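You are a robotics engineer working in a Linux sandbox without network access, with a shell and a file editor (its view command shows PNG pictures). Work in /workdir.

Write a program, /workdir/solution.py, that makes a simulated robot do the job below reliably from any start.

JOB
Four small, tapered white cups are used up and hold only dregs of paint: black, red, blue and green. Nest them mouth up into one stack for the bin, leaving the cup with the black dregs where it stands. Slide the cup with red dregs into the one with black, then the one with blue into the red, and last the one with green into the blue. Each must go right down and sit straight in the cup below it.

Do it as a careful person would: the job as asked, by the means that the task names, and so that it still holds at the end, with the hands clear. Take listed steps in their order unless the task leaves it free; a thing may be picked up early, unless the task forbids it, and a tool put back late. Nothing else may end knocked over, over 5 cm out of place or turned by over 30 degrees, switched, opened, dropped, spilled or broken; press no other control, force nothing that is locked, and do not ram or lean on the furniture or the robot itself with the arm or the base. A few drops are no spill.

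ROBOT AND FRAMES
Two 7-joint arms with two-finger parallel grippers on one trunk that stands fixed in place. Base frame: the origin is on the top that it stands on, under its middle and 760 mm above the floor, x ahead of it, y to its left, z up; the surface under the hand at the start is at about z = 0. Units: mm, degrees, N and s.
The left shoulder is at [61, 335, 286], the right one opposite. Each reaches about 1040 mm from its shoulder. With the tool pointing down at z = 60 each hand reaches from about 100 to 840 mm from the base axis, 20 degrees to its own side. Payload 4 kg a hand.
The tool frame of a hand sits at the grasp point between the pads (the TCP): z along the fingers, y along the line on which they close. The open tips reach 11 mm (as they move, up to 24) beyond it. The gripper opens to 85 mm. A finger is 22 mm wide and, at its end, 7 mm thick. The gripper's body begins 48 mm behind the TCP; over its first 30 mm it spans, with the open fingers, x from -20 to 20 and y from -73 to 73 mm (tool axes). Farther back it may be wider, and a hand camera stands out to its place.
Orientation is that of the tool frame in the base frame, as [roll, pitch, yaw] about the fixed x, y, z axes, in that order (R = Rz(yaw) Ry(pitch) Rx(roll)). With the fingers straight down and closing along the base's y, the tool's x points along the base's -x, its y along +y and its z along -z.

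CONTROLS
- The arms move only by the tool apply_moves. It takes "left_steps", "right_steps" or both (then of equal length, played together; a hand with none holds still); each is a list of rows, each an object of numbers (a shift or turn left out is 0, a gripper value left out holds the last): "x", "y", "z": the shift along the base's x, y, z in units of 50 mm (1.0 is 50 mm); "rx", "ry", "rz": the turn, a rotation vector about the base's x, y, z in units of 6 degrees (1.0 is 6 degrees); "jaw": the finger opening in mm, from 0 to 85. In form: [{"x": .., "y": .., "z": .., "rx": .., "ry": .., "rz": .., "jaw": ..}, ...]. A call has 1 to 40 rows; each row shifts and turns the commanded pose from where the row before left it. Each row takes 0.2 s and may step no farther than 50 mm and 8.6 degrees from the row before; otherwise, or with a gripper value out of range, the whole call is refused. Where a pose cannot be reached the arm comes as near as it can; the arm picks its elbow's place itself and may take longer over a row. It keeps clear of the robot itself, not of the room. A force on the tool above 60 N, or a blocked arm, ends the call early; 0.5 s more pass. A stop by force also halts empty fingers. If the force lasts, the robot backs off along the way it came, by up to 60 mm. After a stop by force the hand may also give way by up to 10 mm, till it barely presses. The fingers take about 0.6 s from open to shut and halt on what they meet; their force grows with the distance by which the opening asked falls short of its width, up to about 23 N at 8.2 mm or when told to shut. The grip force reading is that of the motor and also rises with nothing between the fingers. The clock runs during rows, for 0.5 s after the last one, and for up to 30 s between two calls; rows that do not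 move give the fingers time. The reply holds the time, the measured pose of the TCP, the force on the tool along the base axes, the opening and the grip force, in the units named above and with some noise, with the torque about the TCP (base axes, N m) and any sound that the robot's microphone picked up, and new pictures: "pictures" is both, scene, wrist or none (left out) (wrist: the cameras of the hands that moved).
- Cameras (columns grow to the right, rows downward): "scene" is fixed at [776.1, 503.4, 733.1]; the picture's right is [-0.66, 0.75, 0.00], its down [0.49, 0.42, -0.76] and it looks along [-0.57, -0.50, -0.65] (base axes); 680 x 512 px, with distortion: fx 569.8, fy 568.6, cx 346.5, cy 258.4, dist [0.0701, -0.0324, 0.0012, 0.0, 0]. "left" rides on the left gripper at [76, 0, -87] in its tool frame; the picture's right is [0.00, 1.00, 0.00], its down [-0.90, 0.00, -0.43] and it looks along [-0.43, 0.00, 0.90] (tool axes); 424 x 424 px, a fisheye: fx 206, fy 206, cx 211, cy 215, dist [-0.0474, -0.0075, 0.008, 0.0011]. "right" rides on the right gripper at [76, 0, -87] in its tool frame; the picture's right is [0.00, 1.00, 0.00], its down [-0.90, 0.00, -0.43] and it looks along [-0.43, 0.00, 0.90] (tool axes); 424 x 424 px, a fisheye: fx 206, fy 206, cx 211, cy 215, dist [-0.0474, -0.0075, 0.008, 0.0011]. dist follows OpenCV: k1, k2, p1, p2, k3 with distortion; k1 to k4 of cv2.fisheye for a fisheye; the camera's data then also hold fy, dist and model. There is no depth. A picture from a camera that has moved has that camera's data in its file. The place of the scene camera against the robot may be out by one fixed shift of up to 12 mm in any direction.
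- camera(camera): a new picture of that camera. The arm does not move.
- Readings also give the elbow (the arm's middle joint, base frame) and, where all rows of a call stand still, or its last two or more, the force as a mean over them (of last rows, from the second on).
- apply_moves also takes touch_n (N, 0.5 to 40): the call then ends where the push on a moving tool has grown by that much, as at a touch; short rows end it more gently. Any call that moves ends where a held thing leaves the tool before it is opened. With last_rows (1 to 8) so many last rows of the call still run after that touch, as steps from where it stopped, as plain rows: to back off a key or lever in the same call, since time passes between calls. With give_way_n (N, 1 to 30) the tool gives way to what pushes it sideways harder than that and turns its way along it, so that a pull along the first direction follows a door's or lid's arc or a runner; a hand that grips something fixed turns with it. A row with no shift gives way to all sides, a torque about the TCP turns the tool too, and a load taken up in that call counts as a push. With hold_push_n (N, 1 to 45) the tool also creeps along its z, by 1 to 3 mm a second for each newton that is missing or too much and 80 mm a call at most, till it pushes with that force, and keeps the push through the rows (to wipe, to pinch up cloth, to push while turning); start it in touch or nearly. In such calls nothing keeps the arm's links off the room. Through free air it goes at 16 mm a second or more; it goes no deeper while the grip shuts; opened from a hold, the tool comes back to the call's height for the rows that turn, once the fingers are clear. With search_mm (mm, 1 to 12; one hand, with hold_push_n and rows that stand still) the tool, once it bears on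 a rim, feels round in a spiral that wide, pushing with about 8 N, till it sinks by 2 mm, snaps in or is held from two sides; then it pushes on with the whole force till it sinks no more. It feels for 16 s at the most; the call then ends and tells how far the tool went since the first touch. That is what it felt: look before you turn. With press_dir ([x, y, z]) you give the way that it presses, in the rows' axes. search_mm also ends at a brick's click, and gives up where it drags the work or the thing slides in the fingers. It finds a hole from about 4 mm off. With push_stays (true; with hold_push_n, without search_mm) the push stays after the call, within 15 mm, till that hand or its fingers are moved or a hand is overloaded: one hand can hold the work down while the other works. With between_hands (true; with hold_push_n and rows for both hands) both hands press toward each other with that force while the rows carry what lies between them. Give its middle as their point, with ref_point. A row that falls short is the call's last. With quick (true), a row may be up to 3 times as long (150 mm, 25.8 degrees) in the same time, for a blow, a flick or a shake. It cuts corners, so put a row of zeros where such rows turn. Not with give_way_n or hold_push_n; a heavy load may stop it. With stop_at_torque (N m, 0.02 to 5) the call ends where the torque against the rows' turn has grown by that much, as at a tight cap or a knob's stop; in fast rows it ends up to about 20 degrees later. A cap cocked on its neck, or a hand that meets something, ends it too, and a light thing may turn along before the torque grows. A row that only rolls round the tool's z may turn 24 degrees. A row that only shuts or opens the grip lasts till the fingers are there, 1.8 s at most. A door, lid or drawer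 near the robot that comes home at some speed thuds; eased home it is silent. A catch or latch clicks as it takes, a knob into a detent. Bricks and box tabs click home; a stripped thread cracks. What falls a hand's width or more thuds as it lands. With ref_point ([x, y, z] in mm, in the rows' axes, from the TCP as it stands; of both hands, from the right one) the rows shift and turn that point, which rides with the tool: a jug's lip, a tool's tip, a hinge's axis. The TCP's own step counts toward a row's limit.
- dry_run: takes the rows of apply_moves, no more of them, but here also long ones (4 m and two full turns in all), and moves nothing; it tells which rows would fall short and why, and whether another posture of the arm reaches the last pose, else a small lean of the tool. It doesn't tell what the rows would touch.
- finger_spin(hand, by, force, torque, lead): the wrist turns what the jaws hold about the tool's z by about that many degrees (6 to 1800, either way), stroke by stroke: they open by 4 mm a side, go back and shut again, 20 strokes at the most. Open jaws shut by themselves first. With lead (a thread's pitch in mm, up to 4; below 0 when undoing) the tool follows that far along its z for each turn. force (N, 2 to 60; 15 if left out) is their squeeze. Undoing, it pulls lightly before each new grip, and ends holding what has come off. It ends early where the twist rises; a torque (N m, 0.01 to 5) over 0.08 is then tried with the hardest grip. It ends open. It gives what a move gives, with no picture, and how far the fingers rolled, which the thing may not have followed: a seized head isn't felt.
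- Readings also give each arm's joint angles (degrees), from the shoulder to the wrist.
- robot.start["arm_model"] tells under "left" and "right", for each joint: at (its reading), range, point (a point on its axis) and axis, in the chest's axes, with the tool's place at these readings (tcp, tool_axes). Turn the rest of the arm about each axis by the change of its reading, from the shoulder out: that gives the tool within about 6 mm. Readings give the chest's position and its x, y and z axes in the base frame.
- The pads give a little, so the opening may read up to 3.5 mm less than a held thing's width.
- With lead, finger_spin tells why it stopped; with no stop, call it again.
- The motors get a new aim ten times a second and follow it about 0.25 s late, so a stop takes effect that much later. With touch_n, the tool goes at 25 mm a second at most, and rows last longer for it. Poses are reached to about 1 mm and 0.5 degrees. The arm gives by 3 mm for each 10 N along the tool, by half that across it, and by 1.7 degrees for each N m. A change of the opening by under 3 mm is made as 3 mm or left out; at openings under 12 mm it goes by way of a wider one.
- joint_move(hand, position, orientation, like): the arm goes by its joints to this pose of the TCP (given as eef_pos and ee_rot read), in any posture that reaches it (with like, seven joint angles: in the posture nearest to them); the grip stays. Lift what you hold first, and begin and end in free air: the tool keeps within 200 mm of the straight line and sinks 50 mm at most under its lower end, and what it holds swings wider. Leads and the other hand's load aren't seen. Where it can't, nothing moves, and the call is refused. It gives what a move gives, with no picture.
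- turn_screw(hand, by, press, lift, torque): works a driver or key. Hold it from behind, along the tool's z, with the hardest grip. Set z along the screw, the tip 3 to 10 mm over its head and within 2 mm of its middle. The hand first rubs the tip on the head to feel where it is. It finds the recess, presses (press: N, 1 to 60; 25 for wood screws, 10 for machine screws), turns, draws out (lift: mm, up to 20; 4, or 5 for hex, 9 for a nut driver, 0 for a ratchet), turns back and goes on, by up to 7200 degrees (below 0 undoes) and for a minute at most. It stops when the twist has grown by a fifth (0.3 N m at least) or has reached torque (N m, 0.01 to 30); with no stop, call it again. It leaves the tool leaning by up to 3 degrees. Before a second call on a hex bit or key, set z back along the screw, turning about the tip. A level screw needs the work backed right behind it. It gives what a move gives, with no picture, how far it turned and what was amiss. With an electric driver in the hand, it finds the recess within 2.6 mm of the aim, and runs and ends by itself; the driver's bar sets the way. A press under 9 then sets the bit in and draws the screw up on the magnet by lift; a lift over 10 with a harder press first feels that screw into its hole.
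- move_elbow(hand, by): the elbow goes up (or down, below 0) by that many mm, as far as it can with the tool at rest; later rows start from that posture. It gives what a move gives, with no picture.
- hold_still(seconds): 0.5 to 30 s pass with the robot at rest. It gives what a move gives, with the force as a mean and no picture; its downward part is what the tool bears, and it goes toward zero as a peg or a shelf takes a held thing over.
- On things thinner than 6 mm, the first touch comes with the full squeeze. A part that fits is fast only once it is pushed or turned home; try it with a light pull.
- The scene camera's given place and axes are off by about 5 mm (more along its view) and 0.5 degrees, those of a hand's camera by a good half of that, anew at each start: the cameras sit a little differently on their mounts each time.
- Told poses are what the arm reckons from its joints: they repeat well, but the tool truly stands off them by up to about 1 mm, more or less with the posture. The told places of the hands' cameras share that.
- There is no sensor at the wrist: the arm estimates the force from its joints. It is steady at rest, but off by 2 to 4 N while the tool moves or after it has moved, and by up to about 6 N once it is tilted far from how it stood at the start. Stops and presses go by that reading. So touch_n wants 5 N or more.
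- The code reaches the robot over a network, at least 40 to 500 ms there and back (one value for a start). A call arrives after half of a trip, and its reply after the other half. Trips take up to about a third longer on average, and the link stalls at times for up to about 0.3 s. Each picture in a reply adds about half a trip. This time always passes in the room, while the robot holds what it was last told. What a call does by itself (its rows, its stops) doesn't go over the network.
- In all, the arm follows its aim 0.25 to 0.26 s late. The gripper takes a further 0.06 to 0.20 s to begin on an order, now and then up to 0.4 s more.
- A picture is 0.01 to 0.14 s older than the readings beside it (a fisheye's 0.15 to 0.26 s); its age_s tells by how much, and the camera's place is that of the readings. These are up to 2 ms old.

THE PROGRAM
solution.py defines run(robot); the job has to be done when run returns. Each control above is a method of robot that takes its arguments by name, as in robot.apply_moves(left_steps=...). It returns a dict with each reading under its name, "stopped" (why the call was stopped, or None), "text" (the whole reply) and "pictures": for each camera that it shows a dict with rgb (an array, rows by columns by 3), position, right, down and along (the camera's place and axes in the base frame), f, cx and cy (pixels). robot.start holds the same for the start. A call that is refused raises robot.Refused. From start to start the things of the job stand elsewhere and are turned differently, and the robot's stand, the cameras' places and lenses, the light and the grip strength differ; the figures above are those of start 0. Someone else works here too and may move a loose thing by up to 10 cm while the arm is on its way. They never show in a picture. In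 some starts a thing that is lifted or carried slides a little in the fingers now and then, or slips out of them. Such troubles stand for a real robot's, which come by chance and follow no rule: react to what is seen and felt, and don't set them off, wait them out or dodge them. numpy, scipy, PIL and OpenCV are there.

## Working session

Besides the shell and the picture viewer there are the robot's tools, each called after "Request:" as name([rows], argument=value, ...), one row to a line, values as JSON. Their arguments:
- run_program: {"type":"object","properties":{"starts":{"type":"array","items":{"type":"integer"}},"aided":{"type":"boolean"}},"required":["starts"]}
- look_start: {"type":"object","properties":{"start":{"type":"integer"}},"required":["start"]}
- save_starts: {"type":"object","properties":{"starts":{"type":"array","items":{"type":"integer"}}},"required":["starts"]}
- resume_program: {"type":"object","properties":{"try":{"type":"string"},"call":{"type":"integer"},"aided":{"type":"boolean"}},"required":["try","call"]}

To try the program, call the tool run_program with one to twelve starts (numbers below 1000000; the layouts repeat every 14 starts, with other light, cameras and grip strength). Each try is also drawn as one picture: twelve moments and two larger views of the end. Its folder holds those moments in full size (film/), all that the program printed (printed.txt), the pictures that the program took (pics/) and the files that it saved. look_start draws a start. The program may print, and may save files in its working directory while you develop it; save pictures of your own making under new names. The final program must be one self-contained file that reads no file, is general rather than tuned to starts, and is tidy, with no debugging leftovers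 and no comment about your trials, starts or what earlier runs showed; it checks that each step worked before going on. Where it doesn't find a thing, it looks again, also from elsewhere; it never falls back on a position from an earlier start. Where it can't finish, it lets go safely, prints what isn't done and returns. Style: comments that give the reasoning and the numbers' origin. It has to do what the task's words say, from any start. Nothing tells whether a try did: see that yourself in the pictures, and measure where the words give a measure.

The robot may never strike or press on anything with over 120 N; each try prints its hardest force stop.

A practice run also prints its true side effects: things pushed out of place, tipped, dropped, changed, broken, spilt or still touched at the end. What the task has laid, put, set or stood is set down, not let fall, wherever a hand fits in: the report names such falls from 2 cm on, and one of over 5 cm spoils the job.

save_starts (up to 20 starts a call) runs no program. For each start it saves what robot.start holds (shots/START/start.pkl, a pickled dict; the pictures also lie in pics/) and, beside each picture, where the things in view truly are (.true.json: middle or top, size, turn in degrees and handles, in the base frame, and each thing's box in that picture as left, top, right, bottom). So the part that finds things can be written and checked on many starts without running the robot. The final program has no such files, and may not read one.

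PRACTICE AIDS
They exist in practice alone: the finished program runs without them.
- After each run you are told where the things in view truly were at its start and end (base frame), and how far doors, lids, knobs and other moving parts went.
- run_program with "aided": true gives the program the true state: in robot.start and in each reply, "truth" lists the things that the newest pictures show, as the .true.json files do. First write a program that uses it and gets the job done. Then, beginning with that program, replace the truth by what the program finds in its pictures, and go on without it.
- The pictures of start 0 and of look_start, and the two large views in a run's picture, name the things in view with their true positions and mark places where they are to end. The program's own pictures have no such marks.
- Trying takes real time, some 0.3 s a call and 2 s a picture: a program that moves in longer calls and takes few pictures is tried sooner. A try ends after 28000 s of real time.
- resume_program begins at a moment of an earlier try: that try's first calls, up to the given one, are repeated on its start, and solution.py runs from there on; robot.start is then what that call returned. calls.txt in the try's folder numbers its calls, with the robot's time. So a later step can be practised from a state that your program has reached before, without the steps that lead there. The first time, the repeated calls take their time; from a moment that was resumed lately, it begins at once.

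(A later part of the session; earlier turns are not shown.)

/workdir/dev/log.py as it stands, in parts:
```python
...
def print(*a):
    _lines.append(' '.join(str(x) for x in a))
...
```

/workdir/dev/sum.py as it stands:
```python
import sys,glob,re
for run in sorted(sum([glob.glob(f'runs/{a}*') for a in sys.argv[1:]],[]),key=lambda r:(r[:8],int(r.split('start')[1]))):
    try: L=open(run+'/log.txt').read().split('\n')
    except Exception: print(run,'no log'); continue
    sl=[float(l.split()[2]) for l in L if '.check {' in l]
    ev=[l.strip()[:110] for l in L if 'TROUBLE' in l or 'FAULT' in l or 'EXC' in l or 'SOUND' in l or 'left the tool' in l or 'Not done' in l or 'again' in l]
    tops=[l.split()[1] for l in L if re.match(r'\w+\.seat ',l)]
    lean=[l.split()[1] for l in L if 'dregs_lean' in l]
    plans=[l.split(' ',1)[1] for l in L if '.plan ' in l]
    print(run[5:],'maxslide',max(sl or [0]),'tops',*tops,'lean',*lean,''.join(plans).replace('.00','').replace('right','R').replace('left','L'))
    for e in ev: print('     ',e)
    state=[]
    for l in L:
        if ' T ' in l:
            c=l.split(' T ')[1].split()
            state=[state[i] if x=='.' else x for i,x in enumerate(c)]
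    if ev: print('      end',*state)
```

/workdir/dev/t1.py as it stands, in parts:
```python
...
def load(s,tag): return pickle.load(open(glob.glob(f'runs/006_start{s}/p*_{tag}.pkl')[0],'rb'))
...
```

Request:
run_program(starts=[52,53,54,55,56,57,58,59], aided=true)

```text
start 52: the program ran to its end; ended at 135 s after 81 calls; force stops 0; side effects: none; picture: runs/016_start52/film.png
truly, at the start (base frame, mm): small cup middle [222.0, -233.0, 29.0], turned -39.0 degrees; black paint cup middle [207.0, -23.0, 29.0], turned 107.0 degrees; small cup middle [188.0, 111.0, 29.0], turned -91.0 degrees; small cup middle [130.0, 20.0, 29.0], turned -90.0 degrees; gold stirring stick middle [460.0, -77.0, 92.0], turned -145.0 degrees; gold paint cup middle [474.0, -68.0, 69.0], turned -90.0 degrees; screw cap middle [433.0, -464.0, 133.0], turned -162.0 degrees; gold paint flip lid middle [473.0, -390.0, 98.0], turned to -0.0 degrees (shut 0.0, open 150.0); flip-top cap middle [473.0, -390.0, 88.0], turned -168.0 degrees; canvas middle [500.0, -50.0, 31.0], turned -90.0 degrees; nozzle cap middle [597.0, -299.0, 154.0], turned -90.0 degrees; absorbent pad middle [556.0, -49.0, 1.0], its own corners [[279.0, 224.0, 1.0], [273.0, -315.0, 1.0], [833.0, -321.0, 1.0], [839.0, 218.0, 1.0]], 100% lying open; metallic gold paint bottle middle [473.0, -390.0, 46.0], turned -168.0 degrees; silicone oil bottle middle [433.0, -464.0, 70.0], turned -162.0 degrees; squeeze bottle middle [597.0, -298.0, 69.0], turned -90.0 degrees; hair dryer switch middle [387.0, 283.0, 25.0], slid to -0.0 (shut 0.0, open 20.0)
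truly, at the end (base frame, mm): small cup middle [209.0, -21.0, 56.0], turned -4.0 degrees; black paint cup middle [209.0, -21.0, 29.0], turned 107.0 degrees; small cup middle [209.0, -21.0, 82.0], turned -91.0 degrees; small cup middle [209.0, -21.0, 108.0], turned -92.0 degrees; hair dryer middle [359.0, 307.0, 24.0], turned -50.0 degrees; gold stirring stick middle [460.0, -77.0, 92.0], turned -145.0 degrees; white paint cup middle [590.0, 380.0, 59.0], turned -90.0 degrees; hair dryer switch middle [387.0, 283.0, 25.0], slid to -0.0 (shut 0.0, open 20.0); gold paint cup middle [474.0, -68.0, 69.0], turned -90.0 degrees; spray bottle trigger middle [687.0, 596.0, 225.0], turned to -0.0 degrees (shut 0.0, open 20.0); sponge middle [555.0, 535.0, 16.0]; canvas middle [500.0, -50.0, 31.0], turned -90.0 degrees; paper towel middle [285.0, 553.0, 1.0], its own corners [[207.0, 600.0, 0.0], [207.0, 600.0, 1.0], [346.0, 619.0, 1.0], [346.0, 619.0, 0.0]], 54% lying open; spray bottle middle [700.0, 630.0, 135.0], turned 70.0 degrees; hair dryer cord middle [699.0, 279.0, 17.0]; absorbent pad middle [556.0, -49.0, 1.0], its own corners [[279.0, 224.0, 1.0], [273.0, -315.0, 1.0], [833.0, -321.0, 1.0], [839.0, 218.0, 1.0]], 100% lying open
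truly, parts that move: gold paint flip lid turns from 0 (shut) to 150 (open) degrees: -0 at the start, -0 to -0 on the way, -0 at the end; hair dryer switch slides from 0 (shut) to 20 (open) mm: -0 at the start, -0 to -0 on the way, -0 at the end; spray bottle trigger turns from 0 (shut) to 20 (open) degrees: -0 at the start, -0 to -0 on the way, -0 at the end

start 53: the program ran to its end; ended at 108 s after 81 calls; force stops 0; side effects: none; picture: runs/016_start53/film.png
truly, at the start (base frame, mm): small cup middle [230.0, -80.0, 29.0], turned -90.0 degrees; black paint cup middle [181.0, 32.0, 29.0], turned -131.0 degrees; small cup middle [220.0, 180.0, 29.0], turned -90.0 degrees; small cup middle [130.0, 120.0, 29.0], turned -90.0 degrees; gold stirring stick middle [460.0, 22.0, 92.0], turned -145.0 degrees; gold paint cup middle [474.0, 32.0, 69.0], turned -90.0 degrees; nozzle cap middle [597.0, -199.0, 154.0], turned -90.0 degrees; hair dryer middle [359.0, 407.0, 24.0], turned -50.0 degrees; gold paint flip lid middle [473.0, -290.0, 98.0], turned to -0.0 degrees (shut 0.0, open 150.0); flip-top cap middle [473.0, -290.0, 88.0], turned -168.0 degrees; canvas middle [500.0, 50.0, 31.0], turned -90.0 degrees; white paint cup middle [590.0, 480.0, 59.0], turned -90.0 degrees; screw cap middle [433.0, -364.0, 133.0], turned -162.0 degrees; squeeze bottle middle [597.0, -199.0, 69.0], turned -90.0 degrees; metallic gold paint bottle middle [473.0, -290.0, 46.0], turned -168.0 degrees; absorbent pad middle [556.0, 51.0, 1.0], its own corners [[279.0, 324.0, 1.0], [273.0, -215.0, 1.0], [833.0, -221.0, 1.0], [839.0, 318.0, 1.0]], 100% lying open
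truly, at the end (base frame, mm): small cup middle [182.0, 31.0, 55.0], turned -80.0 degrees; black paint cup middle [182.0, 31.0, 29.0], turned -131.0 degrees; small cup middle [181.0, 31.0, 82.0], turned -92.0 degrees; small cup middle [181.0, 31.0, 108.0], turned -91.0 degrees; hair dryer middle [359.0, 407.0, 24.0], turned -50.0 degrees; hair dryer switch middle [388.0, 383.0, 25.0], slid to -0.0 (shut 0.0, open 20.0); white paint cup middle [590.0, 480.0, 59.0], turned -90.0 degrees; gold stirring stick middle [460.0, 22.0, 92.0], turned -145.0 degrees; gold paint cup middle [474.0, 32.0, 69.0], turned -90.0 degrees; canvas middle [500.0, 50.0, 31.0], turned -90.0 degrees; sponge middle [555.0, 635.0, 16.0]; hair dryer cord middle [699.0, 379.0, 17.0]; paper towel middle [285.0, 653.0, 1.0], its own corners [[208.0, 700.0, 0.0], [208.0, 700.0, 1.0], [346.0, 719.0, 1.0], [346.0, 719.0, 0.0]], 54% lying open
truly, parts that move: gold paint flip lid turns from 0 (shut) to 150 (open) degrees: -0 at the start, -0 to -0 on the way, -0 at the end; spray bottle trigger turns from 0 (shut) to 20 (open) degrees: -0 at the start, -0 to -0 on the way, -0 at the end; hair dryer switch slides from 0 (shut) to 20 (open) mm: -0 at the start, -0 to -0 on the way, -0 at the end

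start 54: the program ran to its end; ended at 122 s after 85 calls; force stops 0; side effects: none; picture: runs/016_start54/film.png
truly, at the start (base frame, mm): small cup middle [239.0, -76.0, 29.0], turned -86.0 degrees; black paint cup middle [221.0, 40.0, 29.0], turned -103.0 degrees; small cup middle [220.0, 180.0, 29.0], turned -90.0 degrees; small cup middle [146.0, 107.0, 29.0], turned -172.0 degrees; gold stirring stick middle [460.0, 23.0, 92.0], turned -145.0 degrees; white paint cup middle [590.0, 480.0, 59.0], turned -90.0 degrees; gold paint cup middle [474.0, 32.0, 69.0], turned -90.0 degrees; hair dryer middle [359.0, 407.0, 24.0], turned -50.0 degrees; hair dryer switch middle [387.0, 383.0, 25.0], slid to -0.0 (shut 0.0, open 20.0); riser block middle [377.0, -74.0, 12.0], turned -91.0 degrees; canvas middle [500.0, 50.0, 31.0], turned -90.0 degrees; nozzle cap middle [597.0, -199.0, 154.0], turned -90.0 degrees; spray bottle trigger middle [687.0, 696.0, 225.0], turned to -0.0 degrees (shut 0.0, open 20.0); sponge middle [555.0, 635.0, 16.0]; riser block middle [377.0, 173.0, 12.0], turned -94.0 degrees; hair dryer cord middle [699.0, 379.0, 17.0]
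truly, at the end (base frame, mm): small cup middle [221.0, 39.0, 56.0], turned -90.0 degrees; black paint cup middle [221.0, 39.0, 29.0], turned -103.0 degrees; small cup middle [221.0, 38.0, 82.0], turned -90.0 degrees; small cup middle [221.0, 38.0, 109.0], turned -176.0 degrees; gold stirring stick middle [460.0, 23.0, 92.0], turned -145.0 degrees; hair dryer middle [359.0, 407.0, 24.0], turned -50.0 degrees; hair dryer switch middle [387.0, 383.0, 25.0], slid to -0.0 (shut 0.0, open 20.0); riser block middle [377.0, -74.0, 12.0], turned -91.0 degrees; gold paint cup middle [474.0, 32.0, 69.0], turned -90.0 degrees; riser block middle [377.0, 173.0, 12.0], turned -94.0 degrees; white paint cup middle [590.0, 480.0, 59.0], turned -90.0 degrees; canvas middle [500.0, 50.0, 31.0], turned -90.0 degrees; sponge middle [555.0, 635.0, 16.0]; hair dryer cord middle [699.0, 379.0, 17.0]; absorbent pad middle [556.0, 51.0, 1.0], its own corners [[279.0, 324.0, 1.0], [273.0, -215.0, 1.0], [833.0, -221.0, 1.0], [839.0, 318.0, 1.0]], 100% lying open; paper towel middle [285.0, 653.0, 1.0], its own corners [[207.0, 700.0, 0.0], [207.0, 700.0, 1.0], [346.0, 719.0, 1.0], [346.0, 719.0, 0.0]], 54% lying open
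truly, parts that move: hair dryer switch slides from 0 (shut) to 20 (open) mm: -0 at the start, -0 to -0 on the way, -0 at the end; spray bottle trigger turns from 0 (shut) to 20 (open) degrees: -0 at the start, -0 to -0 on the way, -0 at the end; gold paint flip lid turns from 0 (shut) to 150 (open) degrees: -0 at the start, -0 to -0 on the way, -0 at the end

start 55: the program ran to its end; ended at 100 s after 77 calls; force stops 0; side effects: none; picture: runs/016_start55/film.png
truly, at the start (base frame, mm): small cup middle [230.0, -130.0, 29.0], turned -90.0 degrees; black paint cup middle [176.0, -15.0, 29.0], turned 153.0 degrees; small cup middle [220.0, 130.0, 29.0], turned -90.0 degrees; small cup middle [143.0, 66.0, 29.0], turned -18.0 degrees; nozzle cap middle [597.0, -249.0, 154.0], turned -90.0 degrees; gold stirring stick middle [460.0, -28.0, 92.0], turned -145.0 degrees; gold paint flip lid middle [473.0, -340.0, 98.0], turned to -0.0 degrees (shut 0.0, open 150.0); gold paint cup middle [474.0, -18.0, 69.0], turned -90.0 degrees; flip-top cap middle [473.0, -340.0, 88.0], turned -168.0 degrees; screw cap middle [433.0, -414.0, 133.0], turned -162.0 degrees; squeeze bottle middle [597.0, -249.0, 69.0], turned -90.0 degrees; metallic gold paint bottle middle [473.0, -340.0, 46.0], turned -168.0 degrees; canvas middle [500.0, 0.0, 31.0], turned -90.0 degrees; hair dryer switch middle [388.0, 333.0, 25.0], slid to -0.0 (shut 0.0, open 20.0); silicone oil bottle middle [433.0, -414.0, 70.0], turned -162.0 degrees; absorbent pad middle [556.0, 1.0, 1.0], its own corners [[279.0, 274.0, 1.0], [273.0, -265.0, 1.0], [833.0, -271.0, 1.0], [839.0, 268.0, 1.0]], 100% lying open
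truly, at the end (base frame, mm): small cup middle [173.0, -15.0, 56.0], turned -89.0 degrees; black paint cup middle [173.0, -15.0, 29.0], turned 151.0 degrees; small cup middle [173.0, -15.0, 82.0], turned -91.0 degrees; small cup middle [173.0, -14.0, 108.0], turned -21.0 degrees; hair dryer middle [359.0, 357.0, 24.0], turned -50.0 degrees; hair dryer switch middle [388.0, 333.0, 25.0], slid to -0.0 (shut 0.0, open 20.0); white paint cup middle [590.0, 430.0, 59.0], turned -90.0 degrees; gold stirring stick middle [460.0, -28.0, 92.0], turned -145.0 degrees; gold paint cup middle [474.0, -18.0, 69.0], turned -90.0 degrees; spray bottle trigger middle [688.0, 645.0, 225.0], turned to -0.0 degrees (shut 0.0, open 20.0); sponge middle [555.0, 585.0, 16.0]; canvas middle [500.0, 0.0, 31.0], turned -90.0 degrees; paper towel middle [285.0, 603.0, 1.0], its own corners [[208.0, 650.0, 0.0], [208.0, 650.0, 1.0], [346.0, 669.0, 1.0], [346.0, 669.0, 0.0]], 54% lying open; hair dryer cord middle [699.0, 329.0, 17.0]
truly, parts that move: gold paint flip lid turns from 0 (shut) to 150 (open) degrees: -0 at the start, -0 to -0 on the way, -0 at the end; hair dryer switch slides from 0 (shut) to 20 (open) mm: -0 at the start, -0 to -0 on the way, -0 at the end; spray bottle trigger turns from 0 (shut) to 20 (open) degrees: -0 at the start, -0 to -0 on the way, -0 at the end

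start 56: the program ran to its end; ended at 104 s after 77 calls; force stops 0; side effects: none; picture: runs/016_start56/film.png
truly, at the start (base frame, mm): small cup middle [230.0, -80.0, 29.0], turned -90.0 degrees; black paint cup middle [202.0, 78.0, 29.0], turned 3.0 degrees; small cup middle [220.0, 180.0, 29.0], turned -90.0 degrees; small cup middle [130.0, 120.0, 29.0], turned -90.0 degrees; gold stirring stick middle [460.0, 22.0, 92.0], turned -145.0 degrees; white paint cup middle [590.0, 480.0, 59.0], turned -90.0 degrees; gold paint cup middle [474.0, 32.0, 69.0], turned -90.0 degrees; hair dryer middle [359.0, 407.0, 24.0], turned -50.0 degrees; hair dryer switch middle [388.0, 383.0, 25.0], slid to -0.0 (shut 0.0, open 20.0); canvas middle [500.0, 50.0, 31.0], turned -90.0 degrees; riser block middle [377.0, -74.0, 12.0], turned -91.0 degrees; nozzle cap middle [597.0, -199.0, 154.0], turned -90.0 degrees; spray bottle trigger middle [688.0, 695.0, 225.0], turned to -0.0 degrees (shut 0.0, open 20.0); riser block middle [377.0, 173.0, 12.0], turned -94.0 degrees; hair dryer cord middle [699.0, 379.0, 17.0]; sponge middle [555.0, 635.0, 16.0]
truly, at the end (base frame, mm): small cup middle [202.0, 77.0, 56.0], turned -91.0 degrees; black paint cup middle [202.0, 77.0, 29.0], turned 1.0 degrees; small cup middle [202.0, 77.0, 82.0], turned -90.0 degrees; small cup middle [202.0, 77.0, 108.0], turned -97.0 degrees; hair dryer middle [359.0, 407.0, 24.0], turned -50.0 degrees; hair dryer switch middle [388.0, 383.0, 25.0], slid to -0.0 (shut 0.0, open 20.0); gold stirring stick middle [460.0, 22.0, 92.0], turned -145.0 degrees; riser block middle [377.0, 173.0, 12.0], turned -94.0 degrees; white paint cup middle [590.0, 480.0, 59.0],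 turned -90.0 degrees; riser block middle [377.0, -74.0, 12.0], turned -91.0 degrees; gold paint cup middle [474.0, 32.0, 69.0], turned -90.0 degrees; canvas middle [500.0, 50.0, 31.0], turned -90.0 degrees; sponge middle [555.0, 635.0, 16.0]; hair dryer cord middle [699.0, 379.0, 17.0]; paper towel middle [285.0, 653.0, 1.0], its own corners [[208.0, 700.0, 0.0], [208.0, 700.0, 1.0], [346.0, 719.0, 1.0], [346.0, 719.0, 0.0]], 54% lying open
truly, parts that move: hair dryer switch slides from 0 (shut) to 20 (open) mm: -0 at the start, -0 to -0 on the way, -0 at the end; spray bottle trigger turns from 0 (shut) to 20 (open) degrees: -0 at the start, -0 to -0 on the way, -0 at the end; gold paint flip lid turns from 0 (shut) to 150 (open) degrees: -0 at the start, -0 to -0 on the way, -0 at the end

start 57: the program ran to its end; ended at 131 s after 79 calls; force stops 0; side effects: none; picture: runs/016_start57/film.png
truly, at the start (base frame, mm): small cup middle [216.0, -122.0, 29.0], turned 38.0 degrees; black paint cup middle [166.0, -3.0, 29.0], turned 172.0 degrees; small cup middle [200.0, 176.0, 29.0], turned 91.0 degrees; small cup middle [103.0, 78.0, 29.0], turned -157.0 degrees; gold stirring stick middle [460.0, -28.0, 92.0], turned -145.0 degrees; nozzle cap middle [597.0, -249.0, 154.0], turned -90.0 degrees; gold paint cup middle [474.0, -18.0, 69.0], turned -90.0 degrees; gold paint flip lid middle [473.0, -340.0, 98.0], turned to -0.0 degrees (shut 0.0, open 150.0); flip-top cap middle [473.0, -340.0, 88.0], turned -168.0 degrees; squeeze bottle middle [597.0, -249.0, 69.0], turned -90.0 degrees; canvas middle [500.0, 0.0, 31.0], turned -90.0 degrees; screw cap middle [433.0, -414.0, 133.0], turned -162.0 degrees; hair dryer switch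 middle [388.0, 333.0, 25.0], slid to -0.0 (shut 0.0, open 20.0); metallic gold paint bottle middle [473.0, -340.0, 46.0], turned -168.0 degrees; hair dryer middle [359.0, 357.0, 24.0], turned -50.0 degrees; absorbent pad middle [556.0, 1.0, 1.0], its own corners [[279.0, 274.0, 1.0], [273.0, -265.0, 1.0], [833.0, -271.0, 1.0], [839.0, 268.0, 1.0]], 100% lying open
truly, at the end (base frame, mm): small cup middle [165.0, -4.0, 55.0], turned 41.0 degrees; black paint cup middle [165.0, -4.0, 29.0], turned 172.0 degrees; small cup middle [165.0, -4.0, 81.0], turned 91.0 degrees; small cup middle [165.0, -4.0, 108.0], turned -156.0 degrees; hair dryer middle [359.0, 357.0, 24.0], turned -50.0 degrees; hair dryer switch middle [388.0, 333.0, 25.0], slid to -0.0 (shut 0.0, open 20.0); white paint cup middle [590.0, 430.0, 59.0], turned -90.0 degrees; gold stirring stick middle [460.0, -28.0, 92.0], turned -145.0 degrees; gold paint cup middle [474.0, -18.0, 69.0], turned -90.0 degrees; sponge middle [555.0, 585.0, 16.0]; paper towel middle [285.0, 603.0, 1.0], its own corners [[208.0, 650.0, 0.0], [208.0, 650.0, 1.0], [346.0, 669.0, 1.0], [346.0, 669.0, 0.0]], 54% lying open; canvas middle [500.0, 0.0, 31.0], turned -90.0 degrees; hair dryer cord middle [699.0, 329.0, 17.0]
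truly, parts that move: gold paint flip lid turns from 0 (shut) to 150 (open) degrees: -0 at the start, -0 to -0 on the way, -0 at the end; hair dryer switch slides from 0 (shut) to 20 (open) mm: -0 at the start, -0 to -0 on the way, -0 at the end

start 58: the program ran to its end; ended at 130 s after 87 calls; force stops 0; side effects: none; picture: runs/016_start58/film.png
truly, at the start (base frame, mm): small cup middle [237.0, -144.0, 29.0], turned 176.0 degrees; black paint cup middle [198.0, -3.0, 29.0], turned 104.0 degrees; small cup middle [197.0, 142.0, 29.0], turned -171.0 degrees; small cup middle [102.0, 80.0, 29.0], turned 31.0 degrees; nozzle cap middle [597.0, -249.0, 154.0], turned -90.0 degrees; gold paint flip lid middle [473.0, -340.0, 98.0], turned to -0.0 degrees (shut 0.0, open 150.0); flip-top cap middle [473.0, -340.0, 88.0], turned -168.0 degrees; squeeze bottle middle [597.0, -249.0, 69.0], turned -90.0 degrees; gold stirring stick middle [460.0, -28.0, 92.0], turned -145.0 degrees; screw cap middle [433.0, -414.0, 133.0], turned -162.0 degrees; metallic gold paint bottle middle [473.0, -340.0, 46.0], turned -168.0 degrees; gold paint cup middle [474.0, -18.0, 69.0], turned -90.0 degrees; riser block middle [377.0, -124.0, 12.0], turned -91.0 degrees; jar lid middle [703.0, -321.0, 68.0], turned -152.0 degrees; hair dryer switch middle [388.0, 333.0, 25.0], slid to -0.0 (shut 0.0, open 20.0); silicone oil bottle middle [433.0, -414.0, 70.0], turned -162.0 degrees
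truly, at the end (base frame, mm): small cup middle [198.0, 0.0, 55.0], turned 175.0 degrees; black paint cup middle [198.0, 0.0, 29.0], turned 103.0 degrees; small cup middle [198.0, 0.0, 82.0], turned -173.0 degrees; small cup middle [198.0, 0.0, 106.0], turned 31.0 degrees; hair dryer middle [359.0, 357.0, 24.0], turned -50.0 degrees; hair dryer switch middle [388.0, 333.0, 25.0], slid to -0.0 (shut 0.0, open 20.0); gold stirring stick middle [460.0, -28.0, 92.0], turned -145.0 degrees; white paint cup middle [590.0, 430.0, 59.0], turned -90.0 degrees; riser block middle [377.0, -124.0, 12.0], turned -91.0 degrees; riser block middle [377.0, 123.0, 12.0], turned -94.0 degrees; gold paint cup middle [474.0, -18.0, 69.0], turned -90.0 degrees; spray bottle trigger middle [688.0, 645.0, 225.0], turned to -0.0 degrees (shut 0.0, open 20.0); canvas middle [500.0, 0.0, 31.0], turned -90.0 degrees; sponge middle [555.0, 585.0, 16.0]; paper towel middle [285.0, 603.0, 1.0], its own corners [[208.0, 650.0, 0.0], [208.0, 650.0, 1.0], [346.0, 669.0, 1.0], [346.0, 669.0, 0.0]], 54% lying open; hair dryer cord middle [699.0, 329.0, 17.0]
truly, parts that move: gold paint flip lid turns from 0 (shut) to 150 (open) degrees: -0 at the start, -0 to -0 on the way, -0 at the end; hair dryer switch slides from 0 (shut) to 20 (open) mm: -0 at the start, -0 to -0 on the way, -0 at the end; spray bottle trigger turns from 0 (shut) to 20 (open) degrees: -0 at the start, -0 to -0 on the way, -0 at the end

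start 59: the program ran to its end; ended at 137 s after 81 calls; force stops 0; side effects: none; picture: runs/016_start59/film.png
truly, at the start (base frame, mm): small cup middle [229.0, -149.0, 29.0], turned -15.0 degrees; black paint cup middle [195.0, 3.0, 29.0], turned -37.0 degrees; small cup middle [216.0, 139.0, 29.0], turned -36.0 degrees; small cup middle [102.0, 37.0, 29.0], turned -56.0 degrees; gold stirring stick middle [460.0, -28.0, 92.0], turned -145.0 degrees; nozzle cap middle [597.0, -249.0, 154.0], turned -90.0 degrees; gold paint cup middle [474.0, -18.0, 69.0], turned -90.0 degrees; riser block middle [377.0, 123.0, 12.0], turned -94.0 degrees; gold paint flip lid middle [473.0, -340.0, 98.0], turned to -0.0 degrees (shut 0.0, open 150.0); canvas middle [500.0, 0.0, 31.0], turned -90.0 degrees; flip-top cap middle [473.0, -340.0, 88.0], turned -168.0 degrees; screw cap middle [433.0, -414.0, 133.0], turned -162.0 degrees; hair dryer switch middle [388.0, 333.0, 25.0], slid to -0.0 (shut 0.0, open 20.0); squeeze bottle middle [597.0, -249.0, 69.0], turned -90.0 degrees; absorbent pad middle [556.0, 1.0, 1.0], its own corners [[279.0, 274.0, 1.0], [273.0, -265.0, 1.0], [833.0, -271.0, 1.0], [839.0, 268.0, 1.0]], 100% lying open; metallic gold paint bottle middle [473.0, -340.0, 46.0], turned -168.0 degrees
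truly, at the end (base frame, mm): small cup middle [195.0, 6.0, 54.0], turned -15.0 degrees; black paint cup middle [195.0, 6.0, 29.0], turned -38.0 degrees; small cup middle [195.0, 6.0, 80.0], turned -37.0 degrees; small cup middle [195.0, 6.0, 106.0], turned -65.0 degrees; hair dryer middle [359.0, 357.0, 24.0], turned -50.0 degrees; hair dryer switch middle [388.0, 333.0, 25.0], slid to -0.0 (shut 0.0, open 20.0); white paint cup middle [590.0, 430.0, 59.0], turned -90.0 degrees; gold stirring stick middle [460.0, -28.0, 92.0], turned -145.0 degrees; riser block middle [377.0, -124.0, 12.0], turned -91.0 degrees; gold paint cup middle [474.0, -18.0, 69.0], turned -90.0 degrees; spray bottle trigger middle [688.0, 645.0, 225.0], turned to -0.0 degrees (shut 0.0, open 20.0); canvas middle [500.0, 0.0, 31.0], turned -90.0 degrees; sponge middle [555.0, 585.0, 16.0]; paper towel middle [285.0, 603.0, 1.0], its own corners [[208.0, 650.0, 0.0], [208.0, 650.0, 1.0], [346.0, 669.0, 1.0], [346.0, 669.0, 0.0]], 54% lying open; hair dryer cord middle [699.0, 329.0, 17.0]
truly, parts that move: gold paint flip lid turns from 0 (shut) to 150 (open) degrees: -0 at the start, -0 to -0 on the way, -0 at the end; hair dryer switch slides from 0 (shut) to 20 (open) mm: -0 at the start, -0 to -0 on the way, -0 at the end; spray bottle trigger turns from 0 (shut) to 20 (open) degrees: -0 at the start, -0 to -0 on the way, -0 at the end
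```

```bash
cd /workdir; python3 dev/sum.py 016
```

```text
016_start52 maxslide 1.3 tops lean 0.76 0.42 0.43 (red (R -1 -40))(blue (R -1 0))(green (R -1 0))
      FAULT stack 1
      FAULT shift 17.030172003806396
      TROUBLE the stack is no longer where it was
      end 209,-21,56/0 209,-21,29/0 209,-21,82/0 209,-21,108/0
016_start53 maxslide 0.72 tops lean 0.20 0.42 0.04 (red (R -1 0))(red (R 1 0))(blue (R 1 0))(green (R -1 0))
      FAULT cup 1
      FAULT shift 20.358630175739773
      TROUBLE the red cup is no longer where it was
      end 182,31,55/1 182,31,29/0 181,31,82/1 181,31,108/0
016_start54 maxslide 1.32 tops lean 0.55 0.63 0.37 (red (R 1 0))(red (R 1 0))(blue (R -1 0))(green (R -1 0))
      FAULT cup 1
      FAULT shift 29.227509948986338
      TROUBLE the red cup is no longer where it was
      end 221,39,56/0 221,39,29/0 221,38,82/0 221,38,109/0
016_start55 maxslide 0.81 tops lean 0.22 0.27 0.25 (red (R -1 0))(blue (R 1 0))(green (R -1 0))
      FAULT stack 3
      FAULT shift 39.92646686118857
      TROUBLE the stack is no longer where it was
      end 173,-15,56/0 173,-15,29/0 173,-15,82/0 173,-14,108/0
016_start56 maxslide 0.84 tops lean 0.84 1.27 0.31 (red (R 1 0))(blue (R -1 0))(green (R -1 0))
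      FAULT stack 2
      FAULT shift 52.58811712734538
      TROUBLE the stack is no longer where it was
      end 202,77,56/0 202,77,29/0 202,77,82/1 202,77,108/1
016_start57 maxslide 1.53 tops lean 0.35 0.17 0.16 (red (R -1 0))(blue (R 1 0))(blue (R 1 0))(green (R -1 0))
      FAULT cup 2
      FAULT shift 45.12546889281589
      TROUBLE the blue cup is no longer where it was
      end 165,-4,55/0 165,-4,29/0 165,-4,81/0 165,-4,108/0
016_start58 maxslide 0.61 tops lean 0.37 0.37 0.26 (red (R -1 0))(blue (R 1 0))(green (R -1 0))
      FAULT stack 2
      FAULT shift 65.4142934888723
      TROUBLE the stack is no longer where it was
      end 198,0,55/0 198,0,29/0 198,0,82/0 198,0,106/0
016_start59 maxslide 0.64 tops lean 0.34 0.29 0.75 (red (R -1 0))(blue (R 1 0))(green (R -1 -10))(green (R -1 10))
      FAULT cup 3
      FAULT shift 31.276923421870805
      TROUBLE the green cup is no longer where it was
      end 195,6,54/0 195,6,29/0 195,6,80/0 195,6,106/0
```

View /workdir/runs/016_start59/film.png

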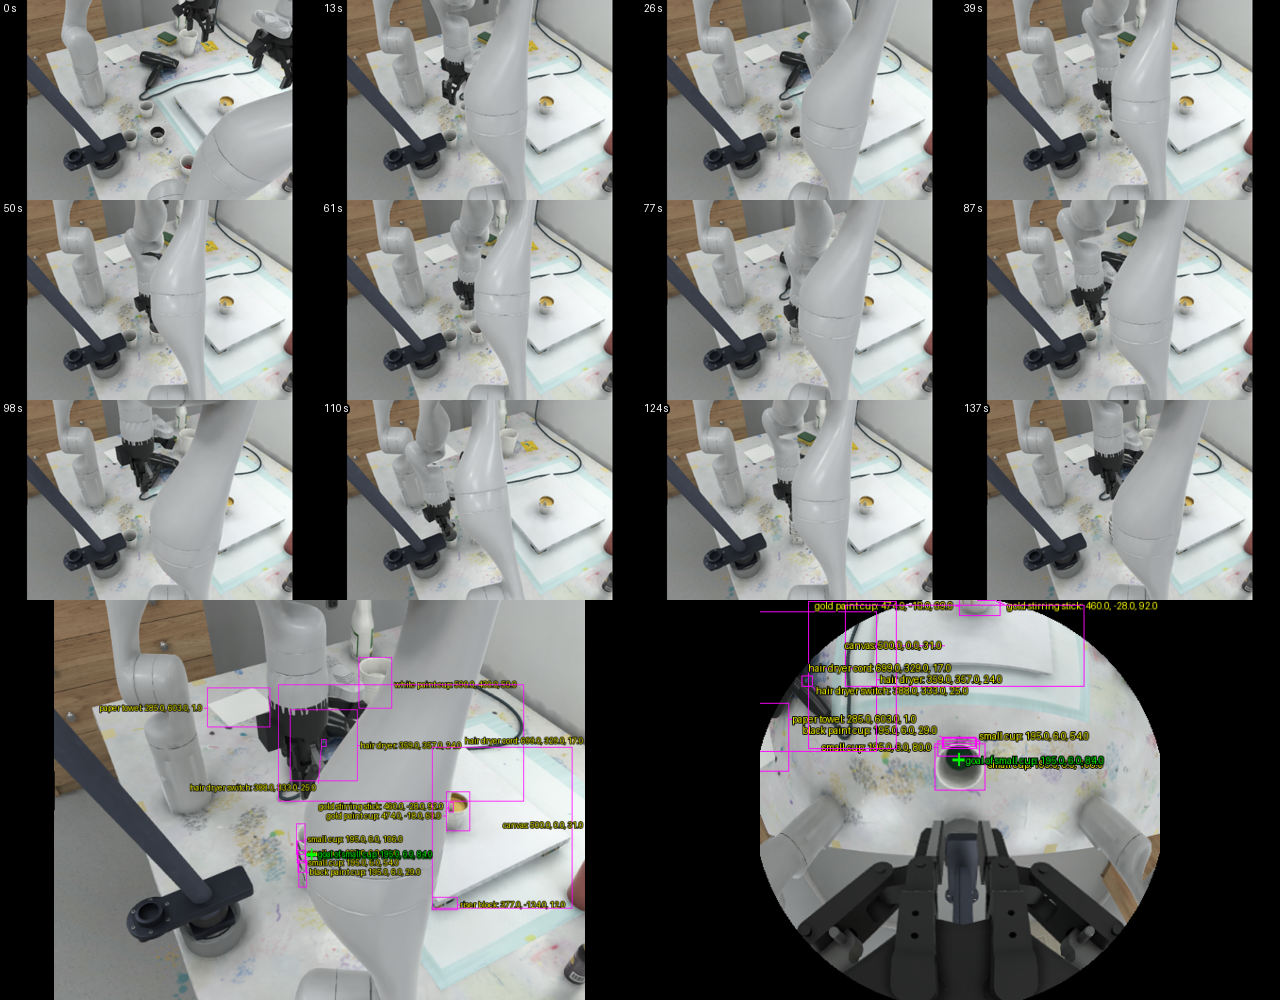

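```bash
cd /workdir; ls runs/016_start59 runs/016_start59/film | head -80; python3 -c "
from PIL import Image
im=Image.open('runs/016_start59/film.png'); print(im.size)
im.crop((800,700,1160,820)).resize((1440,480),Image.LANCZOS).save('dev/z.png')"
```

```text
runs/016_start59:
calls.txt
film
film.png
log.txt
p01_right.pkl
p02_right.pkl
p03_right.pkl
p04_right.pkl
p05_right.pkl
p06_right.pkl
p07_right.pkl
p08_right.pkl
p09_right.pkl
p10_right.pkl
p11_right.pkl
p12_right.pkl
p13_right.pkl
p14_right.pkl
p15_right.pkl
p16_right.pkl
p17_right.pkl
p18_right.pkl
p19_right.pkl
p20_right.pkl
p21_right.pkl
pics
printed.txt
solution.py

runs/016_start59/film:
00_0s.png
01_13s.png
02_26s.png
03_39s.png
04_50s.png
05_61s.png
06_77s.png
07_87s.png
08_98s.png
09_110s.png
10_124s.png
11_137s.png
(1280, 1000)
```

View /workdir/dev/z.png

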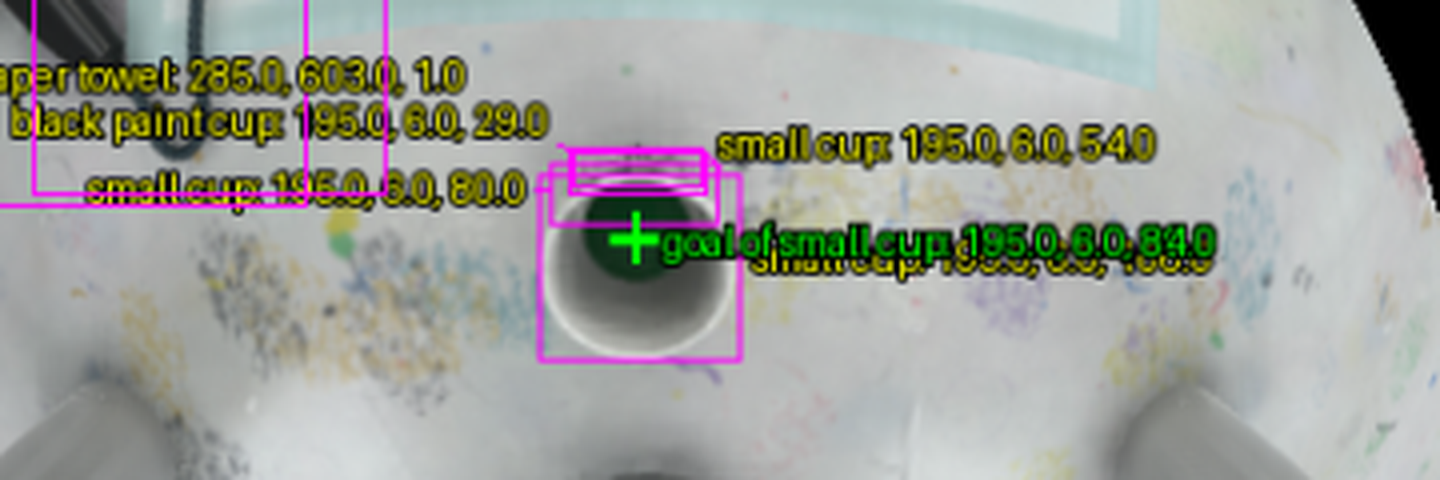

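View /workdir/start0/pics/000_scene.png

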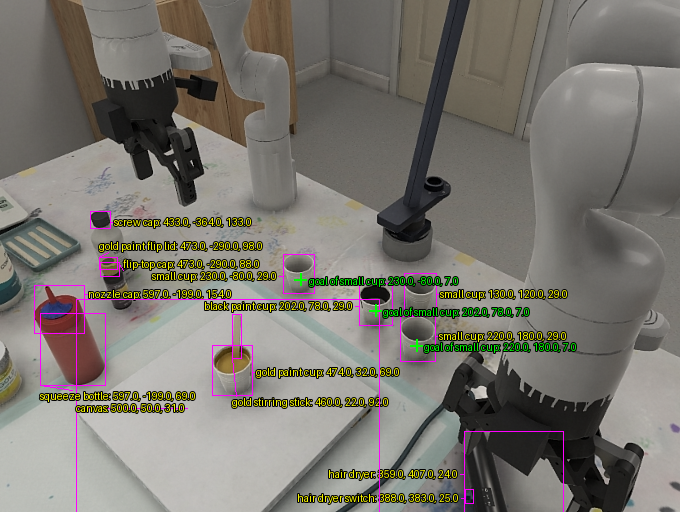

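```bash
cd /workdir; ls; ls start0 start0/pics shots | head -60; python3 - <<'E'
import json,glob
f=sorted(glob.glob('shots/0/pics/*.true.json')); print(f)
d=json.load(open(f[-1]))
print(type(d))
for t in (d if isinstance(d,list) else d.get('things',d)):
    if 'cup' in t['name']: print(t)
E
```

```text
dev
pics
runs
shots
solution.py
start0
shots:
0
1
10
11
12
13
14
15
16
17
18
19
2
3
4
5
6
7
8
9

start0:
pics

start0/pics:
000_left.json
000_left.png
000_right.json
000_right.png
000_scene.json
000_scene.png
['shots/0/pics/000_left.true.json', 'shots/0/pics/000_right.true.json', 'shots/0/pics/000_scene.true.json']
<class 'dict'>
{'name': 'small cup', 'centre': [230.0, -80.0, 29.0], 'size': [54.0, 52.0, 58.0], 'yaw': -90.0, 'tilt': 0, 'foot_top_z': [0.0, 58.0], 'box': [283, 254, 314, 293]}
{'name': 'black paint cup', 'centre': [202.0, 78.0, 29.0], 'size': [54.0, 52.0, 58.0], 'yaw': 3.0, 'tilt': 0, 'foot_top_z': [0.0, 58.0], 'box': [359, 283, 392, 325]}
{'name': 'small cup', 'centre': [220.0, 180.0, 29.0], 'size': [54.0, 52.0, 58.0], 'yaw': -90.0, 'tilt': 0, 'foot_top_z': [0.0, 58.0], 'box': [400, 316, 435, 361]}
{'name': 'small cup', 'centre': [130.0, 120.0, 29.0], 'size': [54.0, 52.0, 58.0], 'yaw': -90.0, 'tilt': 0, 'foot_top_z': [0.0, 58.0], 'box': [404, 273, 436, 315]}
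{'name': 'white paint cup', 'centre': [590.0, 480.0, 59.0], 'size': [89.0, 87.0, 118.0], 'yaw': -90.0, 'tilt': 0, 'foot_top_z': [0.0, 118.0]}
{'name': 'gold paint cup', 'centre': [474.0, 32.0, 69.0], 'size': [54.0, 52.0, 58.0], 'yaw': -90.0, 'tilt': 0, 'foot_top_z': [40.0, 98.0], 'box': [212, 345, 252, 395]}
```

```bash
cd /workdir; for r in runs/01[0-6]*; do s=$(grep -h 'check {' $r/log.txt 2>/dev/null | awk '{printf "%s ", $3}'); m=$(echo $s | tr ' ' '\n' | sort -g | tail -1); if (( $(echo "${m:-0} > 2.5" | bc -l 2>/dev/null || python3 -c "print(int(${m:-0}>2.5))") )); then echo $r $s; fi; done; echo; grep -l "plan (.* (left" runs/*/log.txt | head; ls runs | wc -l
```

```text
runs/011_start8 0.10 0.78 0.21 1.09 0.37 0.24 2.53 -0.50 -0.13
runs/012_start10 0.47 0.16 -0.93 0.64 0.99 0.78 5.32 7.81 7.87 7.16
runs/012_start7 -0.07 0.09 -0.25 0.13 -0.32 -0.15 3.30 2.77 1.86
runs/013_start19 0.22 9.09 8.31 2.20 1.55 0.19 0.97 0.55 0.64
runs/013_start22 -0.51 0.20 0.12 0.80 4.21 4.10 3.02 0.15 0.96
runs/013_start25 -0.06 1.21 0.08 3.26 4.47 4.74 1.15 -0.23 -0.30
runs/014_start28 3.46 2.34 -1.06 0.28
runs/014_start31 0.53 4.81
runs/014_start32 0.60 0.13 3.60 3.26
runs/015_start48 -0.25 4.91 -0.41 -0.83 0.81 1.15

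67
```

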